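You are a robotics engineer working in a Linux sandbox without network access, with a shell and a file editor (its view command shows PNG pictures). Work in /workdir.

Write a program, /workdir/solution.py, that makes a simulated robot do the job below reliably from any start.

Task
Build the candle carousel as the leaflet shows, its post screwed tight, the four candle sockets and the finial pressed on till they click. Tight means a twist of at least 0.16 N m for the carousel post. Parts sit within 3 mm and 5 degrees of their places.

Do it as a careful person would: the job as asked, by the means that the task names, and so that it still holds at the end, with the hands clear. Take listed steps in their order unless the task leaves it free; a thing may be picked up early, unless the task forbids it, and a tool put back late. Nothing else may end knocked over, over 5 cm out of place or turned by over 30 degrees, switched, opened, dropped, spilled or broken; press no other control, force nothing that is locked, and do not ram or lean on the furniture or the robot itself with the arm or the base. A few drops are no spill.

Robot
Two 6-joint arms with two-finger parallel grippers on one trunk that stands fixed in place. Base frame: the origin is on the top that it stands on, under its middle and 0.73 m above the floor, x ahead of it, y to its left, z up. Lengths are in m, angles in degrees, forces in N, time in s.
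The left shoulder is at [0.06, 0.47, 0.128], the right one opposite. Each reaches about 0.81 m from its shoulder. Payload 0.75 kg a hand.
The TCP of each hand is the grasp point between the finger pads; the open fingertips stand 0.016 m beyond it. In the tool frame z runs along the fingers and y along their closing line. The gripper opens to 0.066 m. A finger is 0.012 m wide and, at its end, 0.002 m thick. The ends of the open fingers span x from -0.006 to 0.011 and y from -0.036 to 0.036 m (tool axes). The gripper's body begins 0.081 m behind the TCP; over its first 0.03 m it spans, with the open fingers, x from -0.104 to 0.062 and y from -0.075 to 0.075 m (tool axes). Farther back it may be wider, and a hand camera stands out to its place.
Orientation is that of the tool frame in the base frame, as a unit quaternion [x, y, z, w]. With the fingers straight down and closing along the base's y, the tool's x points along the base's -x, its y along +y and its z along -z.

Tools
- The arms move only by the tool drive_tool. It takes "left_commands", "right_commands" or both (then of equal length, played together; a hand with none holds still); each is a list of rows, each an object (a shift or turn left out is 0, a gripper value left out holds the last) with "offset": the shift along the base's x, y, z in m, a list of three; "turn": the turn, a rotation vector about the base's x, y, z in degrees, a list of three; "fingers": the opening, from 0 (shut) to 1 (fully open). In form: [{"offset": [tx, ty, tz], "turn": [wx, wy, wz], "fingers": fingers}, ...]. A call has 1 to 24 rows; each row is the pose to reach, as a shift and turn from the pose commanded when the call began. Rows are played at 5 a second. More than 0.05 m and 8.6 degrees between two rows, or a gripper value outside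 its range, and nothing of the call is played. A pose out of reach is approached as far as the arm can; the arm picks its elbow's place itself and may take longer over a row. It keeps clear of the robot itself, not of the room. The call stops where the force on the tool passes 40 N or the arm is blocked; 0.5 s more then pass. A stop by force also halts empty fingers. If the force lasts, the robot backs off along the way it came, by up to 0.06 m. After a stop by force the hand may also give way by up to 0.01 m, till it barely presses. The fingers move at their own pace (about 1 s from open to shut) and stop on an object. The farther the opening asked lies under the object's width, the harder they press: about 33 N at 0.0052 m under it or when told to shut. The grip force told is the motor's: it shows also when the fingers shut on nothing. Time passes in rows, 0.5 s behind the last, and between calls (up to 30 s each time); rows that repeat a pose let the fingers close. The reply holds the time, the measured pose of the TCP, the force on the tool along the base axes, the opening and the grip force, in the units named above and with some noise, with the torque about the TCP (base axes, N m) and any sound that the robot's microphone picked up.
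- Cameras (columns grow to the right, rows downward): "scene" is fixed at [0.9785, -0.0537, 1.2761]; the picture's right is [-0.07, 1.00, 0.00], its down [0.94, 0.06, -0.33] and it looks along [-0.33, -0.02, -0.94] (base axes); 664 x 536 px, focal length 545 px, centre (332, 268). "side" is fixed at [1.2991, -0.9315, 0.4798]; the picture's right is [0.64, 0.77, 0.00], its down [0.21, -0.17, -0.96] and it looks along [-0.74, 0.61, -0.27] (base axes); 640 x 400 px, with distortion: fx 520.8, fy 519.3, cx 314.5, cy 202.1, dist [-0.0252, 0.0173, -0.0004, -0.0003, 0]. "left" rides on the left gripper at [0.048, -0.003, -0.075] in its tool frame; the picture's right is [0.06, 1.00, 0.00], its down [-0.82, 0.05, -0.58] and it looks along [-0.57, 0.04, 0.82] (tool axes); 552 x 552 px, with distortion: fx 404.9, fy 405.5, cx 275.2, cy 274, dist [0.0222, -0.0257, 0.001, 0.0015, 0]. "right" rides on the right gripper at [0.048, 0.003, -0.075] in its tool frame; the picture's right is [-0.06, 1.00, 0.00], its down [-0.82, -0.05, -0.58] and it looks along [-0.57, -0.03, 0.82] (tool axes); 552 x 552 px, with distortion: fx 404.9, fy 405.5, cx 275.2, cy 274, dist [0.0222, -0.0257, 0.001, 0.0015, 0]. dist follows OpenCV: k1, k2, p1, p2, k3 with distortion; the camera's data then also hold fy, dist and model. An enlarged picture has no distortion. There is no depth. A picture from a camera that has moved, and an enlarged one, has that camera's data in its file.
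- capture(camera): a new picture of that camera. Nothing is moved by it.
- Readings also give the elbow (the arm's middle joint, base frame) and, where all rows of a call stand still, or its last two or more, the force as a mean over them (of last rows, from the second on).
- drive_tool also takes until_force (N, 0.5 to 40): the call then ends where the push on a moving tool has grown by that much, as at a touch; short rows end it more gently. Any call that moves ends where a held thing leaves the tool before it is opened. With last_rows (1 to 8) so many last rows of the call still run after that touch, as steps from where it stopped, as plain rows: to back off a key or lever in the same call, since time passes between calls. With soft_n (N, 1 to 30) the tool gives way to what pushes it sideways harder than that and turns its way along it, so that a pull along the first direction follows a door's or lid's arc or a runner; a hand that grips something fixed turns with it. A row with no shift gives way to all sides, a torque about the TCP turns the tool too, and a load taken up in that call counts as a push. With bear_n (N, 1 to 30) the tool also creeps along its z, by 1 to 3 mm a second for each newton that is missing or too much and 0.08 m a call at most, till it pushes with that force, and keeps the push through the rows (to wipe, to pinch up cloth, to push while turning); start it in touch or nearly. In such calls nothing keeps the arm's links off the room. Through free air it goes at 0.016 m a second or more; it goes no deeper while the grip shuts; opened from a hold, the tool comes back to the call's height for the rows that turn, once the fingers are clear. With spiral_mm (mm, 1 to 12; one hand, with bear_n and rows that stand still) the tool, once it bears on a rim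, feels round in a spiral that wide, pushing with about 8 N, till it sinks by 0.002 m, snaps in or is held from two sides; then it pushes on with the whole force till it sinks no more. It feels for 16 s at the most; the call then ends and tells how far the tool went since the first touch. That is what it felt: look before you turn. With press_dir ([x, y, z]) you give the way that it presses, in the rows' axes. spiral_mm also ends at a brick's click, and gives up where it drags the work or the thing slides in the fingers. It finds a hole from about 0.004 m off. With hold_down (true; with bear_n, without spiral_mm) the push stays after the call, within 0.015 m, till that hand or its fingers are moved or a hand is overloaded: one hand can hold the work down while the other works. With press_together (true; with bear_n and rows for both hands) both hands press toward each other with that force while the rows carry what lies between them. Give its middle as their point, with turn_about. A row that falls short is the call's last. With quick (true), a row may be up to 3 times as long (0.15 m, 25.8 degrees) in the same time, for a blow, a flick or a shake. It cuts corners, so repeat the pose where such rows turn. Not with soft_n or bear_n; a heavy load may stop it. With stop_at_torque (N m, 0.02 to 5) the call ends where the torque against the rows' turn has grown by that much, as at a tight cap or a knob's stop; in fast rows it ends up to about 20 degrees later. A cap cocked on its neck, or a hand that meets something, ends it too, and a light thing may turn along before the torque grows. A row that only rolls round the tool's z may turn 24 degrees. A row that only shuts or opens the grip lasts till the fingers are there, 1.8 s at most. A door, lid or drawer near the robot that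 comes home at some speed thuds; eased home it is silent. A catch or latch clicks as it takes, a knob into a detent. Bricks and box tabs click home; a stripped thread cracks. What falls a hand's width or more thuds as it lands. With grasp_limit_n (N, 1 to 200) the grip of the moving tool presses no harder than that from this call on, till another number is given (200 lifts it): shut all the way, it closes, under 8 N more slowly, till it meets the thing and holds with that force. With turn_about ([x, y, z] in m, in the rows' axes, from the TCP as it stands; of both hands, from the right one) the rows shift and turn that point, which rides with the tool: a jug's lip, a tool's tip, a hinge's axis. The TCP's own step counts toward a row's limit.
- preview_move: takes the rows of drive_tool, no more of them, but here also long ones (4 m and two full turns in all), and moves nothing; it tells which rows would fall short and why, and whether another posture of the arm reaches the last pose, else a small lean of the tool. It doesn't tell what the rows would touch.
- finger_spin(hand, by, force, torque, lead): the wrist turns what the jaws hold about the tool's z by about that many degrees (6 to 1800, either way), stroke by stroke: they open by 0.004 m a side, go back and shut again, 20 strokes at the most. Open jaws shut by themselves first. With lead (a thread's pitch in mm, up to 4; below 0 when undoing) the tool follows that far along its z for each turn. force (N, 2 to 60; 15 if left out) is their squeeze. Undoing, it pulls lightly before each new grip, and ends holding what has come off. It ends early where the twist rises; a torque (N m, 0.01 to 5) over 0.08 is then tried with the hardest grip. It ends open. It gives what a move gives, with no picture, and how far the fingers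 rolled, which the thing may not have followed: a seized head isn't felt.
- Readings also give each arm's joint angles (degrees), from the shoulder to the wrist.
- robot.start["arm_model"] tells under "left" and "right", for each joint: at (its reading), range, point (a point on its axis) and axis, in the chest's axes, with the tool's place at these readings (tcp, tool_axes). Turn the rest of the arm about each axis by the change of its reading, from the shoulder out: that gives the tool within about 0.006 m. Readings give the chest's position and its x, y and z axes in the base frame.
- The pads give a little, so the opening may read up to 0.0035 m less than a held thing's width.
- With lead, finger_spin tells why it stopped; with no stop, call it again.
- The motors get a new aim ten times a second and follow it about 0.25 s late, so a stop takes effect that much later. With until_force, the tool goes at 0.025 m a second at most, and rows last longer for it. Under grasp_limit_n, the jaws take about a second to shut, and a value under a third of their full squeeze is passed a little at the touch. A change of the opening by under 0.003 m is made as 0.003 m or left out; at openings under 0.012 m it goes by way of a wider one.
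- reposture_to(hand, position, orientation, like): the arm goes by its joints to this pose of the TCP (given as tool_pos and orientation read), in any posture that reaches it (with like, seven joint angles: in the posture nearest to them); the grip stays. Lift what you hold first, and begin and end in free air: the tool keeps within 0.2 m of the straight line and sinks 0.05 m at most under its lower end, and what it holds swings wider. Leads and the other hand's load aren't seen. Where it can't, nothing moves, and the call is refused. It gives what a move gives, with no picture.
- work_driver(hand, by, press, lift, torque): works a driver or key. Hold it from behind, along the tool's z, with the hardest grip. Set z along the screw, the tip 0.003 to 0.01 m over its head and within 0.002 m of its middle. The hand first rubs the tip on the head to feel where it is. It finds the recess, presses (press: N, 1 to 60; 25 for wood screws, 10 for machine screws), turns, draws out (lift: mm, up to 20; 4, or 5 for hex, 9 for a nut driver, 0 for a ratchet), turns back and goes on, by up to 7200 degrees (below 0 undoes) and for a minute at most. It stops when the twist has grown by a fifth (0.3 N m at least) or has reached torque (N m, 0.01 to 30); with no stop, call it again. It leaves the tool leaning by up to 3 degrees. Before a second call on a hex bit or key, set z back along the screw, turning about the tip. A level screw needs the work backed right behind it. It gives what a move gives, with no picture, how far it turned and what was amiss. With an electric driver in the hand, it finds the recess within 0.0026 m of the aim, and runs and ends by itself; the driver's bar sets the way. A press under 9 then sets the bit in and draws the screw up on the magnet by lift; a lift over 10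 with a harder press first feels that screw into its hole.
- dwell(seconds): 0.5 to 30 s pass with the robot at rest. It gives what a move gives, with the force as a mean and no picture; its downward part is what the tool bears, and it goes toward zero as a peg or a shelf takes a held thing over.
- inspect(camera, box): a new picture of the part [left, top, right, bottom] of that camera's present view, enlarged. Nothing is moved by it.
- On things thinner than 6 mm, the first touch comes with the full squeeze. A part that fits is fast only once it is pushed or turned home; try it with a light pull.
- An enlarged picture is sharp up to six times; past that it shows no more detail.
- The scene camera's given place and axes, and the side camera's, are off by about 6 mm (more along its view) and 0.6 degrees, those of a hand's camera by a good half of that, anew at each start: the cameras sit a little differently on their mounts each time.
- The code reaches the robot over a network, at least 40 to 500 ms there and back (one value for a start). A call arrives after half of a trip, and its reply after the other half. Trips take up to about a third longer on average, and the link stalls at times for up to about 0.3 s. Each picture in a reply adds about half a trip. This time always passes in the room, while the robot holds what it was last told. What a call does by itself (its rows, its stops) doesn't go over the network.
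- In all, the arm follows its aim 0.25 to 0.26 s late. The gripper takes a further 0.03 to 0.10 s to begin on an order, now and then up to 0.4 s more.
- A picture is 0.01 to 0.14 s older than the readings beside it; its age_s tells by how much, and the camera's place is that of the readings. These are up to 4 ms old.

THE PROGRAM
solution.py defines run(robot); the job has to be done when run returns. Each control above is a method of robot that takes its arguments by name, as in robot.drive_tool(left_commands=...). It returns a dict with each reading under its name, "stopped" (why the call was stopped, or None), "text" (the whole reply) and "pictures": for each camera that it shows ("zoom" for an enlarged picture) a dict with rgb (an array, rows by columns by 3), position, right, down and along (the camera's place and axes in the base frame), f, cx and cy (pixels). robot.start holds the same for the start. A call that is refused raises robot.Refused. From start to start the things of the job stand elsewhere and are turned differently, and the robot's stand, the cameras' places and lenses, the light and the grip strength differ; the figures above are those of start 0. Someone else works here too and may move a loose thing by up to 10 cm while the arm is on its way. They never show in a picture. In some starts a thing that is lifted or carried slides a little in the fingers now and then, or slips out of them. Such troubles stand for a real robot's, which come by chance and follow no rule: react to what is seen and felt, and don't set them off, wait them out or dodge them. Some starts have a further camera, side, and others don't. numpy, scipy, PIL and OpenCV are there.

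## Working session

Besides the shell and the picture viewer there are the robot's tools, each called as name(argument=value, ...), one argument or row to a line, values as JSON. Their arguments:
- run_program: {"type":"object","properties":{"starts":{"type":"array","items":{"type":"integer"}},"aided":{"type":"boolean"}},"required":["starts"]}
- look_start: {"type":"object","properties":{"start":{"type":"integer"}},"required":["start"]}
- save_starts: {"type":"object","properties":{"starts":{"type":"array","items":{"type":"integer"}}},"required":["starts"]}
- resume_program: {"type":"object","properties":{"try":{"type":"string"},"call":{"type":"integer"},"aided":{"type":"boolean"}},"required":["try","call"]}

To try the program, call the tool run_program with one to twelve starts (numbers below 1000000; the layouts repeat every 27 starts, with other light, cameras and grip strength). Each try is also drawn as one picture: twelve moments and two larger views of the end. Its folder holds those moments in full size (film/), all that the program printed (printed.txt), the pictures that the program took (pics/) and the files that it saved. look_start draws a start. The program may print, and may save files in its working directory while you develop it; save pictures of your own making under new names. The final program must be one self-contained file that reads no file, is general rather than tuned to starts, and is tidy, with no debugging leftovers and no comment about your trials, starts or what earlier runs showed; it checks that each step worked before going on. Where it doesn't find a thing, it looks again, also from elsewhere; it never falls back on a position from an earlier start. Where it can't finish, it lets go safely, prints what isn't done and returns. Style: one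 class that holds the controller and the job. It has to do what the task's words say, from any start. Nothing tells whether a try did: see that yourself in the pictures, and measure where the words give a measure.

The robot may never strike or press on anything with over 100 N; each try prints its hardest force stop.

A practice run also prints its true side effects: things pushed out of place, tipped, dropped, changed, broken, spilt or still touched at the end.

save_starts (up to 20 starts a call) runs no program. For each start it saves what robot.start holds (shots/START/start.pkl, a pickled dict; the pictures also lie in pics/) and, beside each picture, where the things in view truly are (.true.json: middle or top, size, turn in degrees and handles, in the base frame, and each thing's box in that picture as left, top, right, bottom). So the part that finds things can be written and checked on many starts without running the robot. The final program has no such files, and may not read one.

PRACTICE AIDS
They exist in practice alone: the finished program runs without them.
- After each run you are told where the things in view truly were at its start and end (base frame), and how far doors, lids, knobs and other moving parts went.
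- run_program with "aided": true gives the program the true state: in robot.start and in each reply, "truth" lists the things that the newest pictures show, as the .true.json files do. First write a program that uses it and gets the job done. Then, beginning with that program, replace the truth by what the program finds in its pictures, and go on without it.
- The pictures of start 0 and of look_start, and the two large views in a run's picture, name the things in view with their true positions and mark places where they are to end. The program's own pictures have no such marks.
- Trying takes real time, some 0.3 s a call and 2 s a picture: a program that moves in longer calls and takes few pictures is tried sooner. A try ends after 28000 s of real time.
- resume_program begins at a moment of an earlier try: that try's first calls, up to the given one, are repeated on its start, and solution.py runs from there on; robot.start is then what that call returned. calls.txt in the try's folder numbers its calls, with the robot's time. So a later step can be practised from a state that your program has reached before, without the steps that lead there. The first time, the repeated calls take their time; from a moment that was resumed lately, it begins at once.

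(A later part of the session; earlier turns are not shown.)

View /tmp/m.png

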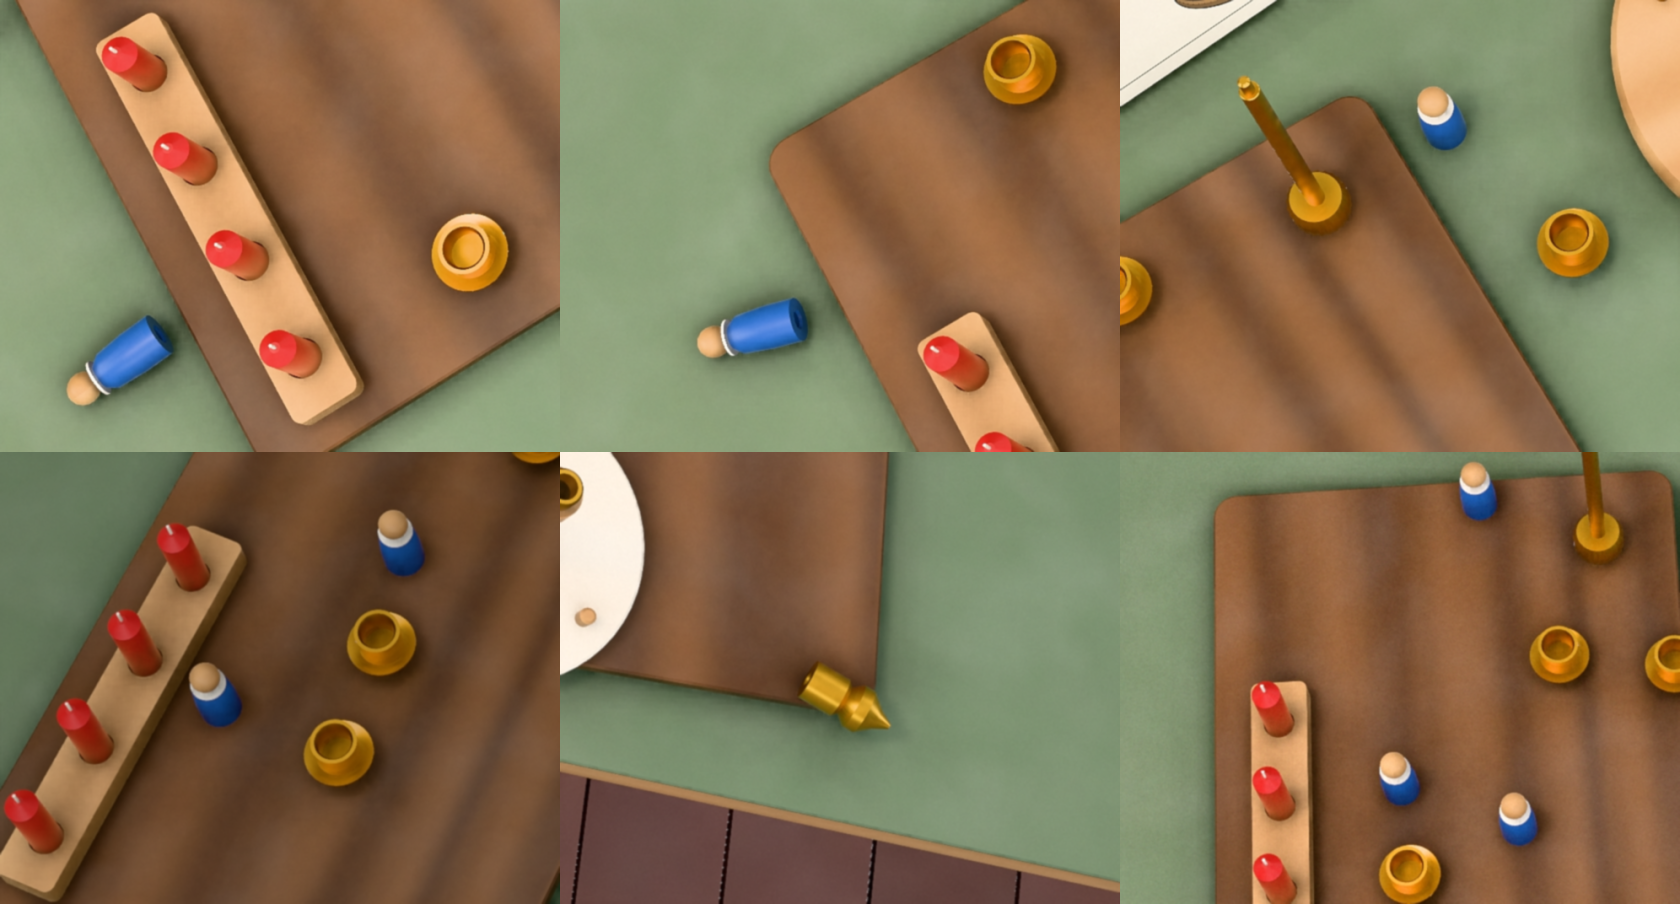

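```bash
cd /workdir/dev; ls -la; wc -l p?.py h0.py; cat mk; cat p1.py p2.py
```

```text
total 348
drwxr-xr-x 2 agent agent  4096 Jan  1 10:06 .
drwxr-xr-x 7 agent agent  4096 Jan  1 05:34 ..
-rw-r--r-- 1 agent agent  1695 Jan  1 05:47 a1.py
-rw-r--r-- 1 agent agent  1740 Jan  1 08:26 a10.py
-rw-r--r-- 1 agent agent   332 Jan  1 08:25 a11.py
-rw-r--r-- 1 agent agent  1275 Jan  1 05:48 a2.py
-rw-r--r-- 1 agent agent  1760 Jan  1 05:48 a3.py
-rw-r--r-- 1 agent agent  2264 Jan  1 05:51 a4.py
-rw-r--r-- 1 agent agent  2017 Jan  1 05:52 a5.py
-rw-r--r-- 1 agent agent  1704 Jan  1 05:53 a6.py
-rw-r--r-- 1 agent agent  3010 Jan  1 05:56 a7.py
-rw-r--r-- 1 agent agent   724 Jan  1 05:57 a8.py
-rw-r--r-- 1 agent agent   978 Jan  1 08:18 a9.py
-rw-r--r-- 1 agent agent  3151 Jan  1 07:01 core0.py
-rw-r--r-- 1 agent agent  1572 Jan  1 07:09 dbg.py
-rw-r--r-- 1 agent agent  1194 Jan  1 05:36 e1.py
-rw-r--r-- 1 agent agent  1330 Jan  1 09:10 e10.py
-rw-r--r-- 1 agent agent  1594 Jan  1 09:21 e11.py
-rw-r--r-- 1 agent agent  1485 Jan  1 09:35 e12.py
-rw-r--r-- 1 agent agent  1160 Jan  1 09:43 e13.py
-rw-r--r-- 1 agent agent  1531 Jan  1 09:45 e14.py
-rw-r--r-- 1 agent agent  1188 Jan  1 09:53 e15.py
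-rw-r--r-- 1 agent agent  1216 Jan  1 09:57 e16.py
-rw-r--r-- 1 agent agent   810 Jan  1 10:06 e17.py
-rw-r--r-- 1 agent agent  2586 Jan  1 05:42 e2.py
-rw-r--r-- 1 agent agent  1208 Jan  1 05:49 e3.py
-rw-r--r-- 1 agent agent  2238 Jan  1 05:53 e4.py
-rw-r--r-- 1 agent agent  1707 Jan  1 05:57 e5.py
-rw-r--r-- 1 agent agent  1379 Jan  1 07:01 e6.py
-rw-r--r-- 1 agent agent   840 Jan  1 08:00 e7.py
-rw-r--r-- 1 agent agent   735 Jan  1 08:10 e8.py
-rw-r--r-- 1 agent agent  1571 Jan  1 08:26 e9.py
-rw-r--r-- 1 agent agent  6239 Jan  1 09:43 h0.py
-rw-r--r-- 1 agent agent 77686 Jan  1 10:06 lib.py
-rwxr-xr-x 1 agent agent   161 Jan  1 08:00 mk
-rw-r--r-- 1 agent agent   721 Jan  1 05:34 mont.py
-rw-r--r-- 1 agent agent 13161 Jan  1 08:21 p1.py
-rw-r--r-- 1 agent agent  5929 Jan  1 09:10 p2.py
-rw-r--r-- 1 agent agent  8674 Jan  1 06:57 p3.py
-rw-r--r-- 1 agent agent 11922 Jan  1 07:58 p4.py
-rw-r--r-- 1 agent agent  8415 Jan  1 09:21 p5.py
-rw-r--r-- 1 agent agent  5872 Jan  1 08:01 p6.py
-rw-r--r-- 1 agent agent 17474 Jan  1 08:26 p7.py
lrwxrwxrwx 1 agent agent     7 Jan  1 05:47 runs -> ../runs
lrwxrwxrwx 1 agent agent     8 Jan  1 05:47 shots -> ../shots
-rw-r--r-- 1 agent agent   719 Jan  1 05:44 showlog.py
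-rw-r--r-- 1 agent agent   397 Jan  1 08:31 t1.py
-rw-r--r-- 1 agent agent  2027 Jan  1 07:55 t_plan.py
-rw-r--r-- 1 agent agent  1479 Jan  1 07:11 t_spot.py
-rw-r--r-- 1 agent agent  1299 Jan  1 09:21 t_sw.py
-rw-r--r-- 1 agent agent  9405 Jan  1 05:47 vis.py
-rw-r--r-- 1 agent agent   986 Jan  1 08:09 vm.py
-rw-r--r-- 1 agent agent  4077 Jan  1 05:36 xlib.py
  304 p1.py
   88 p2.py
  157 p3.py
  233 p4.py
  169 p5.py
  103 p6.py
  326 p7.py
  105 h0.py
 1485 total
#!/bin/bash
cd /workdir/dev; cat p1.py p2.py p3.py p4.py p5.py p6.py p7.py h0.py > lib.py; [ -n "$1" ] && cat lib.py $1 > ../solution.py; python -c "import lib"
"""Builds the candle carousel with two soft arms.

The arms and cameras are first calibrated on the carousel's base.  Parts are found by colour,
measured by fitting their outlines to pictures, and steered onto their seats in small steps.
Lengths are in metres and angles in radians, but the shapes are drawn in millimetres.
"""
import itertools
from types import SimpleNamespace

import cv2
import numpy as np
from scipy.optimize import least_squares
from scipy.spatial import ConvexHull, cKDTree
from scipy.spatial.transform import Rotation

MM = 1e-3
DEG = np.pi / 180
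UP = np.array([0.0, 0.0, 1.0])
norm = np.linalg.norm


class Record(SimpleNamespace):
    """Named values; two records are equal only if they are the same one."""
    __eq__, __hash__ = object.__eq__, object.__hash__


class Setback(Exception):
    """A step did not work; the job looks again and makes another attempt."""


# ---------------------------------------------------------------------------- poses

def spin(vector):
    return cv2.Rodrigues(np.asarray(vector, float))[0]


def spin_of(matrix):
    return Rotation.from_matrix(matrix[:3, :3]).as_rotvec()


def about_y(angle):
    c, s = np.cos(angle), np.sin(angle)
    return np.array([[c, 0, s], [0, 1, 0], [-s, 0, c]])


def about_z(angle):
    c, s = np.cos(angle), np.sin(angle)
    return np.array([[c, -s, 0], [s, c, 0], [0, 0, 1]])


def frame(rotation=np.eye(3), position=(0, 0, 0)):
    pose = np.eye(4)
    pose[:3, :3], pose[:3, 3] = rotation, position
    return pose


def inverse(pose):
    return frame(pose[:3, :3].T, -pose[:3, :3].T @ pose[:3, 3])


def apply(pose, points):
    return np.asarray(points) @ pose[:3, :3].T + pose[:3, 3]


def shifted(pose, offset):
    return frame(pose[:3, :3], pose[:3, 3] + offset)


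def nudged(pose, change):
    """The pose shifted by change[:3] and turned about its own origin by change[3:]."""
    return frame(spin(change[3:]) @ pose[:3, :3], pose[:3, 3] + change[:3])


def difference(pose, origin):
    """The change that nudges origin to pose."""
    return np.r_[pose[:3, 3] - origin[:3, 3], spin_of(pose[:3, :3] @ origin[:3, :3].T)]


def unit(vector):
    return vector / norm(vector, axis=-1, keepdims=True)


def angle_between(a, b):
    return np.arctan2(norm(np.cross(a, b)), np.dot(a, b))


def swing(a, b):
    """The shortest rotation that takes direction a to direction b."""
    axis = np.cross(a, b)
    return spin(axis / max(norm(axis), 1e-12) * angle_between(a, b))


def bearing(vector):
    return np.arctan2(vector[1], vector[0])


def polar(radius, angle, height=0.0):
    return np.array([radius * np.cos(angle), radius * np.sin(angle), height])


# ---------------------------------------------------------------------------- arms

SHOULDERS = {"left": np.array([0.06, 0.47, 0.128]), "right": np.array([0.06, -0.47, 0.128])}
JOINT_SIGNS = {"left": np.array([-1, 1, 1, -1, 1, -1]), "right": np.ones(6)}
UPPER_ARM = np.array([0.06, 0.0, 0.3])
FOREARM, HAND = 0.3, 0.1997
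# The limits keep the elbow bent and the wrist off its singularity.
LOWEST = np.array([-120, -70, 31, -160, 13, -167]) * DEG
HIGHEST = np.array([120, 66, 160, 160, 119, 167]) * DEG


def chain(side, joints):
    """Frames of the upper arm, the forearm, the wrist and the tool."""
    upper = frame(about_z(joints[0]) @ about_y(joints[1]), SHOULDERS[side])
    fore = upper @ frame(about_y(joints[2]), UPPER_ARM)
    wrist = fore @ frame(about_z(joints[3]) @ about_y(joints[4]), UP * FOREARM)
    return upper, fore, wrist, wrist @ frame(about_z(joints[5]), UP * HAND)


def forward(side, joints):
    return chain(side, joints)[-1]


def jacobian(side, joints):
    upper, fore, wrist, tool = chain(side, joints)
    axes = np.array([UP, upper[:3, 1], fore[:3, 1], fore[:3, 2], wrist[:3, 1], wrist[:3, 2]])
    pivots = np.array([link[:3, 3] for link in (upper, upper, fore, wrist, wrist, wrist)])
    return np.c_[np.cross(axes, tool[:3, 3] - pivots), axes].T


def joint_change(side, joints, tool, spread):
    """The small change of joint angles, of about a spread at most, that brings the tool to a pose."""
    scale = np.repeat([1 / (0.05 * MM), 1 / (0.04 * DEG)], 3)
    slopes = np.vstack([jacobian(side, joints) * scale[:, None], np.eye(6) / spread])
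    misfit = np.r_[difference(tool, forward(side, joints)) * scale, np.zeros(6)]
    return np.linalg.lstsq(slopes, misfit, rcond=None)[0]


def backward(side, tool, grace=0.0):
    """Joint angles for a tool pose, or None where it is out of reach."""
    x, y, z = tool[:3, 3] - HAND * tool[:3, 2] - SHOULDERS[side]
    upper, crook = np.hypot(UPPER_ARM[0], UPPER_ARM[2]), np.arctan2(UPPER_ARM[0], UPPER_ARM[2])
    cosine = (x * x + y * y + z * z - upper ** 2 - FOREARM ** 2) / (2 * upper * FOREARM)
    if abs(cosine) >= 1:
        return None
    bend = np.arccos(cosine)
    waist = np.arctan2(y, x)
    pitch = np.arctan2(np.hypot(x, y), z) - np.arctan2(FOREARM * np.sin(bend), upper + FOREARM * cosine)
    rest = (about_z(waist) @ about_y(pitch + bend)).T @ tool[:3, :3]
    joints = np.array([waist, pitch - crook, bend + crook, np.arctan2(rest[1, 2], rest[0, 2]),
                       np.arccos(min(rest[2, 2], 1)), np.arctan2(rest[2, 1], -rest[2, 0])])
    return joints if (joints > LOWEST - grace).all() and (joints < HIGHEST + grace).all() else None


def pointing(azimuth, lean, roll=0.0):
    """Tool axes with the fingers leaning out of straight down; without roll the camera is below."""
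    return about_z(azimuth) @ about_y(np.pi - lean) @ about_z(roll)


# ---------------------------------------------------------------------------- shapes

def ring(radius, height, count=24):
    angles = np.linspace(0, 2 * np.pi, count, endpoint=False)
    return polar(radius, angles, np.full(count, height)).T


def lathe(*profile, at=(0, 0, 0)):
    """A solid of revolution from (radius, height) corners, listed outward and upward."""
    corners = np.array(profile, float) * MM
    sides = np.diff(corners, axis=0)
    lengths = norm(sides, axis=1)
    turns = (np.diff(np.arctan2(sides[:, 1], sides[:, 0])) + np.pi) % (2 * np.pi) - np.pi
    at = np.array(at, float) * MM
    middle = (corners[:, 1].min() + corners[:, 1].max()) / 2
    return Record(round=True, at=at, corners=corners, sides=sides, lengths=lengths, turns=turns,
                  normals=np.c_[sides[:, 1], -sides[:, 0]] / lengths[:, None],
                  pieces=[np.vstack([ring(*a), ring(*b)]) + at for a, b in zip(corners, corners[1:])],
                  centre=at + UP * middle, radius=norm(corners - [0, middle], axis=1).max())


def block(points):
    """The convex solid around some points."""
    hull = ConvexHull(np.array(points, float) * MM)
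    edges = [(hull.points[np.delete(corners, k)], hull.equations[[face, other], :3])
             for face, corners in enumerate(hull.simplices) for k, other in enumerate(hull.neighbors[face])
             if other > face and hull.equations[face, :3] @ hull.equations[other, :3] < 0.9999]
    vertices = hull.points[hull.vertices]
    centre = (vertices.min(0) + vertices.max(0)) / 2
    return Record(round=False, vertices=vertices, pieces=[vertices], faces=hull.points[hull.simplices],
                  planes=np.unique(hull.equations.round(7), axis=0),
                  ends=np.array([edge[0] for edge in edges]), normals=np.array([edge[1] for edge in edges]),
                  centre=centre, radius=norm(vertices - centre, axis=1).max())


def box(xs, ys, zs):
    return list(itertools.product(xs, ys, zs))


def drum(radius, *heights):
    return [point for height in heights for point in ring(radius * 1.02, height, 12)]


def surface(solid, step):
    """Points about a step apart all over a solid."""
    points = []
    if solid.round:
        for corner, side, length in zip(solid.corners, solid.sides, solid.lengths):
            for radius, z in np.linspace(corner, corner + side, int(length / step) + 1, endpoint=False):
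                points.append(ring(radius, z, int(2 * np.pi * radius / step) + 4) + solid.at)
        points.append([solid.at + UP * solid.corners[-1, 1]])
    else:
        for face in solid.faces:
            count = int(norm(face - np.roll(face, 1, 0), axis=1).max() / step) + 1
            shares = np.array([(i, j, count - i - j) for i in range(count + 1) for j in range(count + 1 - i)])
            points.append(shares @ face / count)
    points = np.vstack(points)
    return points[np.unique(np.round(points / (0.6 * step)), axis=0, return_index=True)[1]]


def lathe_edges(solid, eye, step):
    eye = eye - solid.at
    distance = np.hypot(eye[0], eye[1]) + 1e-9
    level = (solid.normals * solid.corners[:-1]).sum(1) - solid.normals[:, 1] * eye[2]
    rows = []
    for j, (corner, side, normal) in enumerate(zip(solid.corners, solid.sides, solid.normals)):
        if abs(level[j]) < abs(normal[0]) * distance:
            count = max(1, round(solid.lengths[j] / step))
            places = corner + side * (np.arange(count)[:, None] + 0.5) / count
            for angle in np.arccos(level[j] / normal[0] / distance) * np.array([-1, 1]):
                rows.append(np.c_[places, np.tile([angle, -normal[1], 0, normal[0], *normal, 1], (count, 1))])
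        if j and corner[0] > 0:
            angles = np.linspace(0, 2 * np.pi, max(12, int(2 * np.pi * corner[0] / step)), endpoint=False)
            before, after = (solid.normals[k, 0] * distance * np.cos(angles) > level[k] for k in (j - 1, j))
            rim = (before != after) & (solid.turns[j - 1] > 0)
            seen = rim | (before & after & (abs(solid.turns[j - 1]) > 28 * DEG))
            row = np.tile([*corner, 0, 0, 1, 0, *unit(solid.normals[j - 1] + normal), 0], (len(angles), 1))
            row[:, 2], row[:, 8] = angles, rim
            rows.append(row[seen])
    radius, z, angle, outward, around, upward, normal_r, normal_z, rim = np.vstack(rows).T
    c, s = np.cos(angle + bearing(eye)), np.sin(angle + bearing(eye))
    return (np.c_[radius * c, radius * s, z] + solid.at,
            np.c_[outward * c - around * s, outward * s + around * c, upward],
            np.c_[normal_r * c, normal_r * s, normal_z], rim > 0)


def block_edges(solid, eye, step):
    facing = np.einsum("efk,ek->ef", solid.normals, eye - solid.ends[:, 0]) > 0
    sharp = (solid.normals[:, 0] * solid.normals[:, 1]).sum(1) < np.cos(28 * DEG)
    rim = facing[:, 0] != facing[:, 1]
    sides = solid.ends[:, 1] - solid.ends[:, 0]
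    counts = np.maximum(1, np.round(norm(sides, axis=1) / step)).astype(int) * (rim | (facing[:, 0] & sharp))
    edge = np.repeat(np.arange(len(counts)), counts)
    share = np.concatenate([(np.arange(count) + 0.5) / max(count, 1) for count in counts])
    return (solid.ends[edge, 0] + sides[edge] * share[:, None], unit(sides[edge]),
            unit(solid.normals[edge].sum(1)), rim[edge])


def edges(solid, eye, step):
    """Points on a solid's edges as an eye sees them, with tangents, normals and silhouette flags."""
    return (lathe_edges if solid.round else block_edges)(solid, eye, step)


def hides(solid, points, eye):
    """Which of the points a solid hides from an eye."""
    if not solid.round:
        start = points @ solid.planes[:, :3].T + solid.planes[:, 3]
        end = solid.planes[:, :3] @ eye + solid.planes[:, 3]
        cut = start / (start - end + 1e-15)
        enter, leave = np.where(start > 0, cut, 0).max(1), np.where(end > 0, cut, 1).min(1)
        return (enter < leave) & ~((start > 0) & (end > 0)).any(1)
    origin, way = points - solid.at, unit(eye - points)
    normal_r, normal_z = solid.normals.T
    level = (solid.normals * solid.corners[:-1]).sum(1) - normal_z * origin[:, 2:]
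    slope = -normal_z * way[:, 2:]
    a = normal_r ** 2 * (way[:, :2] ** 2).sum(1, keepdims=True) - slope ** 2
    b = normal_r ** 2 * (origin[:, :2] * way[:, :2]).sum(1, keepdims=True) - level * slope
    c = normal_r ** 2 * (origin[:, :2] ** 2).sum(1, keepdims=True) - level ** 2
    root = np.sqrt(np.maximum(b * b - a * c, 0))
    a[np.abs(a) < 1e-12] = 1e-12
    hidden = np.zeros(len(points), bool)
    for t in ((-b - root) / a, (-b + root) / a):
        r = np.hypot(origin[:, :1] + t * way[:, :1], origin[:, 1:2] + t * way[:, 1:2]) - solid.corners[:-1, 0]
        z = origin[:, 2:] + t * way[:, 2:] - solid.corners[:-1, 1]
        share = (r * solid.sides[:, 0] + z * solid.sides[:, 1]) / solid.lengths ** 2
        on_side = (share >= 0) & (share <= 1) & (np.abs(r * normal_r + z * normal_z) < 1e-6)
        hidden |= (on_side & (t > 1e-4) & (t < norm(eye - points, axis=1)[:, None])).any(1)
    return hidden


def visible(points, eye, bodies):
    """Which of the points none of the bodies hides from an eye."""
    seen = np.ones(len(points), bool)
    for body in bodies:
        back = inverse(body.pose)
        local, origin = apply(back, points), apply(back, eye)
        ways = unit(local - origin)
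        for solid in body.shape.solids:
            offset = solid.centre - origin
            near = np.flatnonzero(seen & (offset @ offset - (ways @ offset) ** 2 < solid.radius ** 2))
            if len(near):
                seen[near] = ~hides(solid, local[near], origin)
    return seen


def make_shape(name, solids, blocks=(), **facts):
    """Solids are what a camera sees; the cloud and the convex blocks serve to avoid collisions."""
    return Record(name=name, solids=solids, cloud=np.vstack([surface(solid, 4 * MM) for solid in solids]),
                  blocks=[block(points) for points in blocks], height=max(np.vstack(s.pieces)[:, 2].max() for s in solids),
                  area=np.pi * solids[0].corners[:, 0].max() ** 2, margin=0.0, **facts)


def pegs(radius, height, circle, angles, level):
    return [lathe((radius + 0.3, 0), (radius, 0), (radius, height - 1), (radius - 1, height), (0, height),
                  at=polar(circle, angle * DEG, level)) for angle in angles]


def blade(angle):
    outline = [(10, 3.1), (72.5, 13.0), (76.5, 12.3), (79.2, 9.8), (80, 6.5)]
    points = [(x, side * y, z) for x, y in outline for side in (-1, 1) for z in (-1, 1)]
    return block(apply(frame(about_z(angle * DEG) @ spin([28 * DEG, 0, 0]), UP * 8.0), points))


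# grip: height and width of the place to hold; tilt: how the part lies when it is not standing.
BASE = make_shape("base", [lathe((0, 0), (95, 0), (98, 3.7), (98, 11.2), (95, 16), (0, 16)),
                           *pegs(4, 7, 78, (45, 135, 225, 315), 16), *pegs(2.9, 10, 0, [0], 16)],
                  colour="wood", period=90 * DEG, tilt=None)
SOCKET = make_shape("socket", [lathe((0, 8), (5, 8), (5, 0), (8, 0), (7, 4), (8, 8.5), (15, 11), (15, 12.05),
                                     (10, 11.3), (10, 26), (8.2, 26), (8.2, 14), (0, 14))],
                    [drum(8, 0) + drum(15, 11.5) + drum(10, 26)],
                    colour="brass", period=0, tilt=106 * DEG, grip=(22 * MM, 20 * MM))
POST = make_shape("post", [lathe((0, 0), (12.9, 0), (12.9, 10.3), (11, 14), (3.95, 14), (3.95, 141.6), (3.45, 142.1),
                                 (2.35, 142.1), (2.35, 151), (1.4, 152), (0, 152))],
                  [drum(13, 0, 14), drum(4, 0, 152)],
                  colour="brass", period=0, tilt=93.5 * DEG, grip=(45 * MM, 8 * MM))
TURNTABLE = make_shape("turntable", [lathe((0, 0), (53, 0), (54, 1), (54, 4), (53, 5), (0, 5)),
                                     lathe((9.3, 5), (9, 5), (9, 99.6), (6.5, 99.6), (6.5, 110), (5.8, 111),
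                                           (4.45, 111), (4.45, 90), (0, 90)),
                                     *pegs(3, 9, 42, (30, 150, 270), 5)],
                       [drum(54, 0, 5) + drum(45, 14), drum(9, 0, 111)],
                       colour="white", period=120 * DEG, tilt=None, grip=(78 * MM, 18 * MM))
FIGURE = make_shape("figure", [lathe((0, 0), (9, 0), (9, 11.7), (8.05, 24.1), (5.15, 28.1), (0, 28.1)),
                               lathe((0, 28.1), (7.55, 28.1), (7.55, 29.3), (0, 29.3)),
                               lathe(*[(6.5 * np.sin(a), 35.6 - 6.5 * np.cos(a)) for a in np.linspace(0, np.pi, 11)])],
                    [drum(9, 0, 20) + drum(6, 42)],
                    colour="blue", period=0, tilt=94 * DEG, grip=(14 * MM, 18 * MM))
CANDLE = make_shape("candle", [lathe((0, 0), (7, 0), (7, 47), (2, 52), (0, 52)),
                               lathe((0.65, 52), (0.65, 59), (0, 59))],
                    [drum(7, 0, 47) + drum(1, 59)],
                    colour="red", period=0, tilt=90 * DEG, grip=(34 * MM, 14 * MM))
WHEEL = make_shape("wheel", [lathe((0, 12), (7, 12), (7, 0), (13, 0), (13, 2.5), (10.5, 6), (10.5, 10), (13, 13.5),
                                   (13, 26), (4.5, 26), (4.5, 13), (0, 13)), *map(blade, range(0, 360, 45))],
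                   [drum(80, 1, 15), drum(13, 0, 26)],
                   colour="wood", period=45 * DEG, tilt=None, grip=(22 * MM, 26 * MM))
FINIAL = make_shape("finial", [lathe((0, 0), (7.45, 0), (7.45, 12.5), (5.1, 14.4), (8.45, 18), (8.45, 22), (4, 26.9),
                                     (1, 31.9), (0, 32))],
                    [drum(7.5, 0) + drum(8.5, 20) + drum(1, 32)],
                    colour="brass", period=0, tilt=87 * DEG, grip=(17 * MM, 16.9 * MM))


# The leaflet's order, and for each part the seats that it offers: guest, place, depth of the fit.
ORDER = [SOCKET, POST, TURNTABLE, FIGURE, CANDLE, WHEEL, FINIAL]
SEATS = {BASE: [(SOCKET, polar(78, angle * DEG, 16), 7) for angle in (45, 135, 225, 315)] + [(POST, UP * 16, 10)],
         SOCKET: [(CANDLE, UP * 14, 12)],
         POST: [(TURNTABLE, UP * 14, 138), (WHEEL, UP * 113.6, 38.4), (FINIAL, UP * 142.1, 10)],
         TURNTABLE: [(FIGURE, polar(42, angle * DEG, 5), 9) for angle in (30, 150, 270)]}


def limb(margin, *corners):
    """A piece of the robot, with the room that it needs around it."""
    blocks = [block(points) for points in corners]
    return Record(solids=blocks, blocks=blocks, cloud=np.vstack([solid.vertices for solid in blocks]), margin=margin * MM)


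WIDEST = 66 * MM
PAD = np.array([3.0, 0.0, 10.0]) * MM
PALM = limb(3, box((-22, 20), (-78, 78), (-97, -75)), box((20, 62), (-17, 17), (-95, -72)),
            [(x, y, z) for x, z in ((-40, -97), (-105, -97), (-117, -115), (-100, -135), (-40, -135)) for y in (-27, 27)],
            box((-42, 22), (-32, 32), (-200, -97)))
FINGERS = [limb(0.5, *[[(x, side * y, z) for z, xs, ys in sections for x in xs for y in ys] for sections in (
    ((15, (-2, 8), (0, 3)), (0, (-7, 12), (0.5, 10)), (-52, (-29, 29), (3, 27))),
    ((-52, (-23, 23), (2, 33)), (-75, (-23, 23), (2, 33))))]) for side in (-1, 1)]
LINKS = [limb(10, box((-18, 18), (-18, 18), (60, 300)), box((-20, 85), (-40, 40), (275, 325))),
         limb(10, box((-22, 22), (-25, 25), (0, 200)), box((-30, 30), (-36, 36), (200, 325)))]


def limbs(side, joints, opening):
    """The two fingers, the palm and the links of an arm as bodies."""
    upper, fore, _, tool = chain(side, joints)
    poses = [tool @ frame(position=(0, way * opening / 2, 0)) for way in (-1, 1)] + [tool, upper, fore]
    return [Record(shape=shape, pose=pose) for shape, pose in zip([*FINGERS, PALM, *LINKS], poses)]
```

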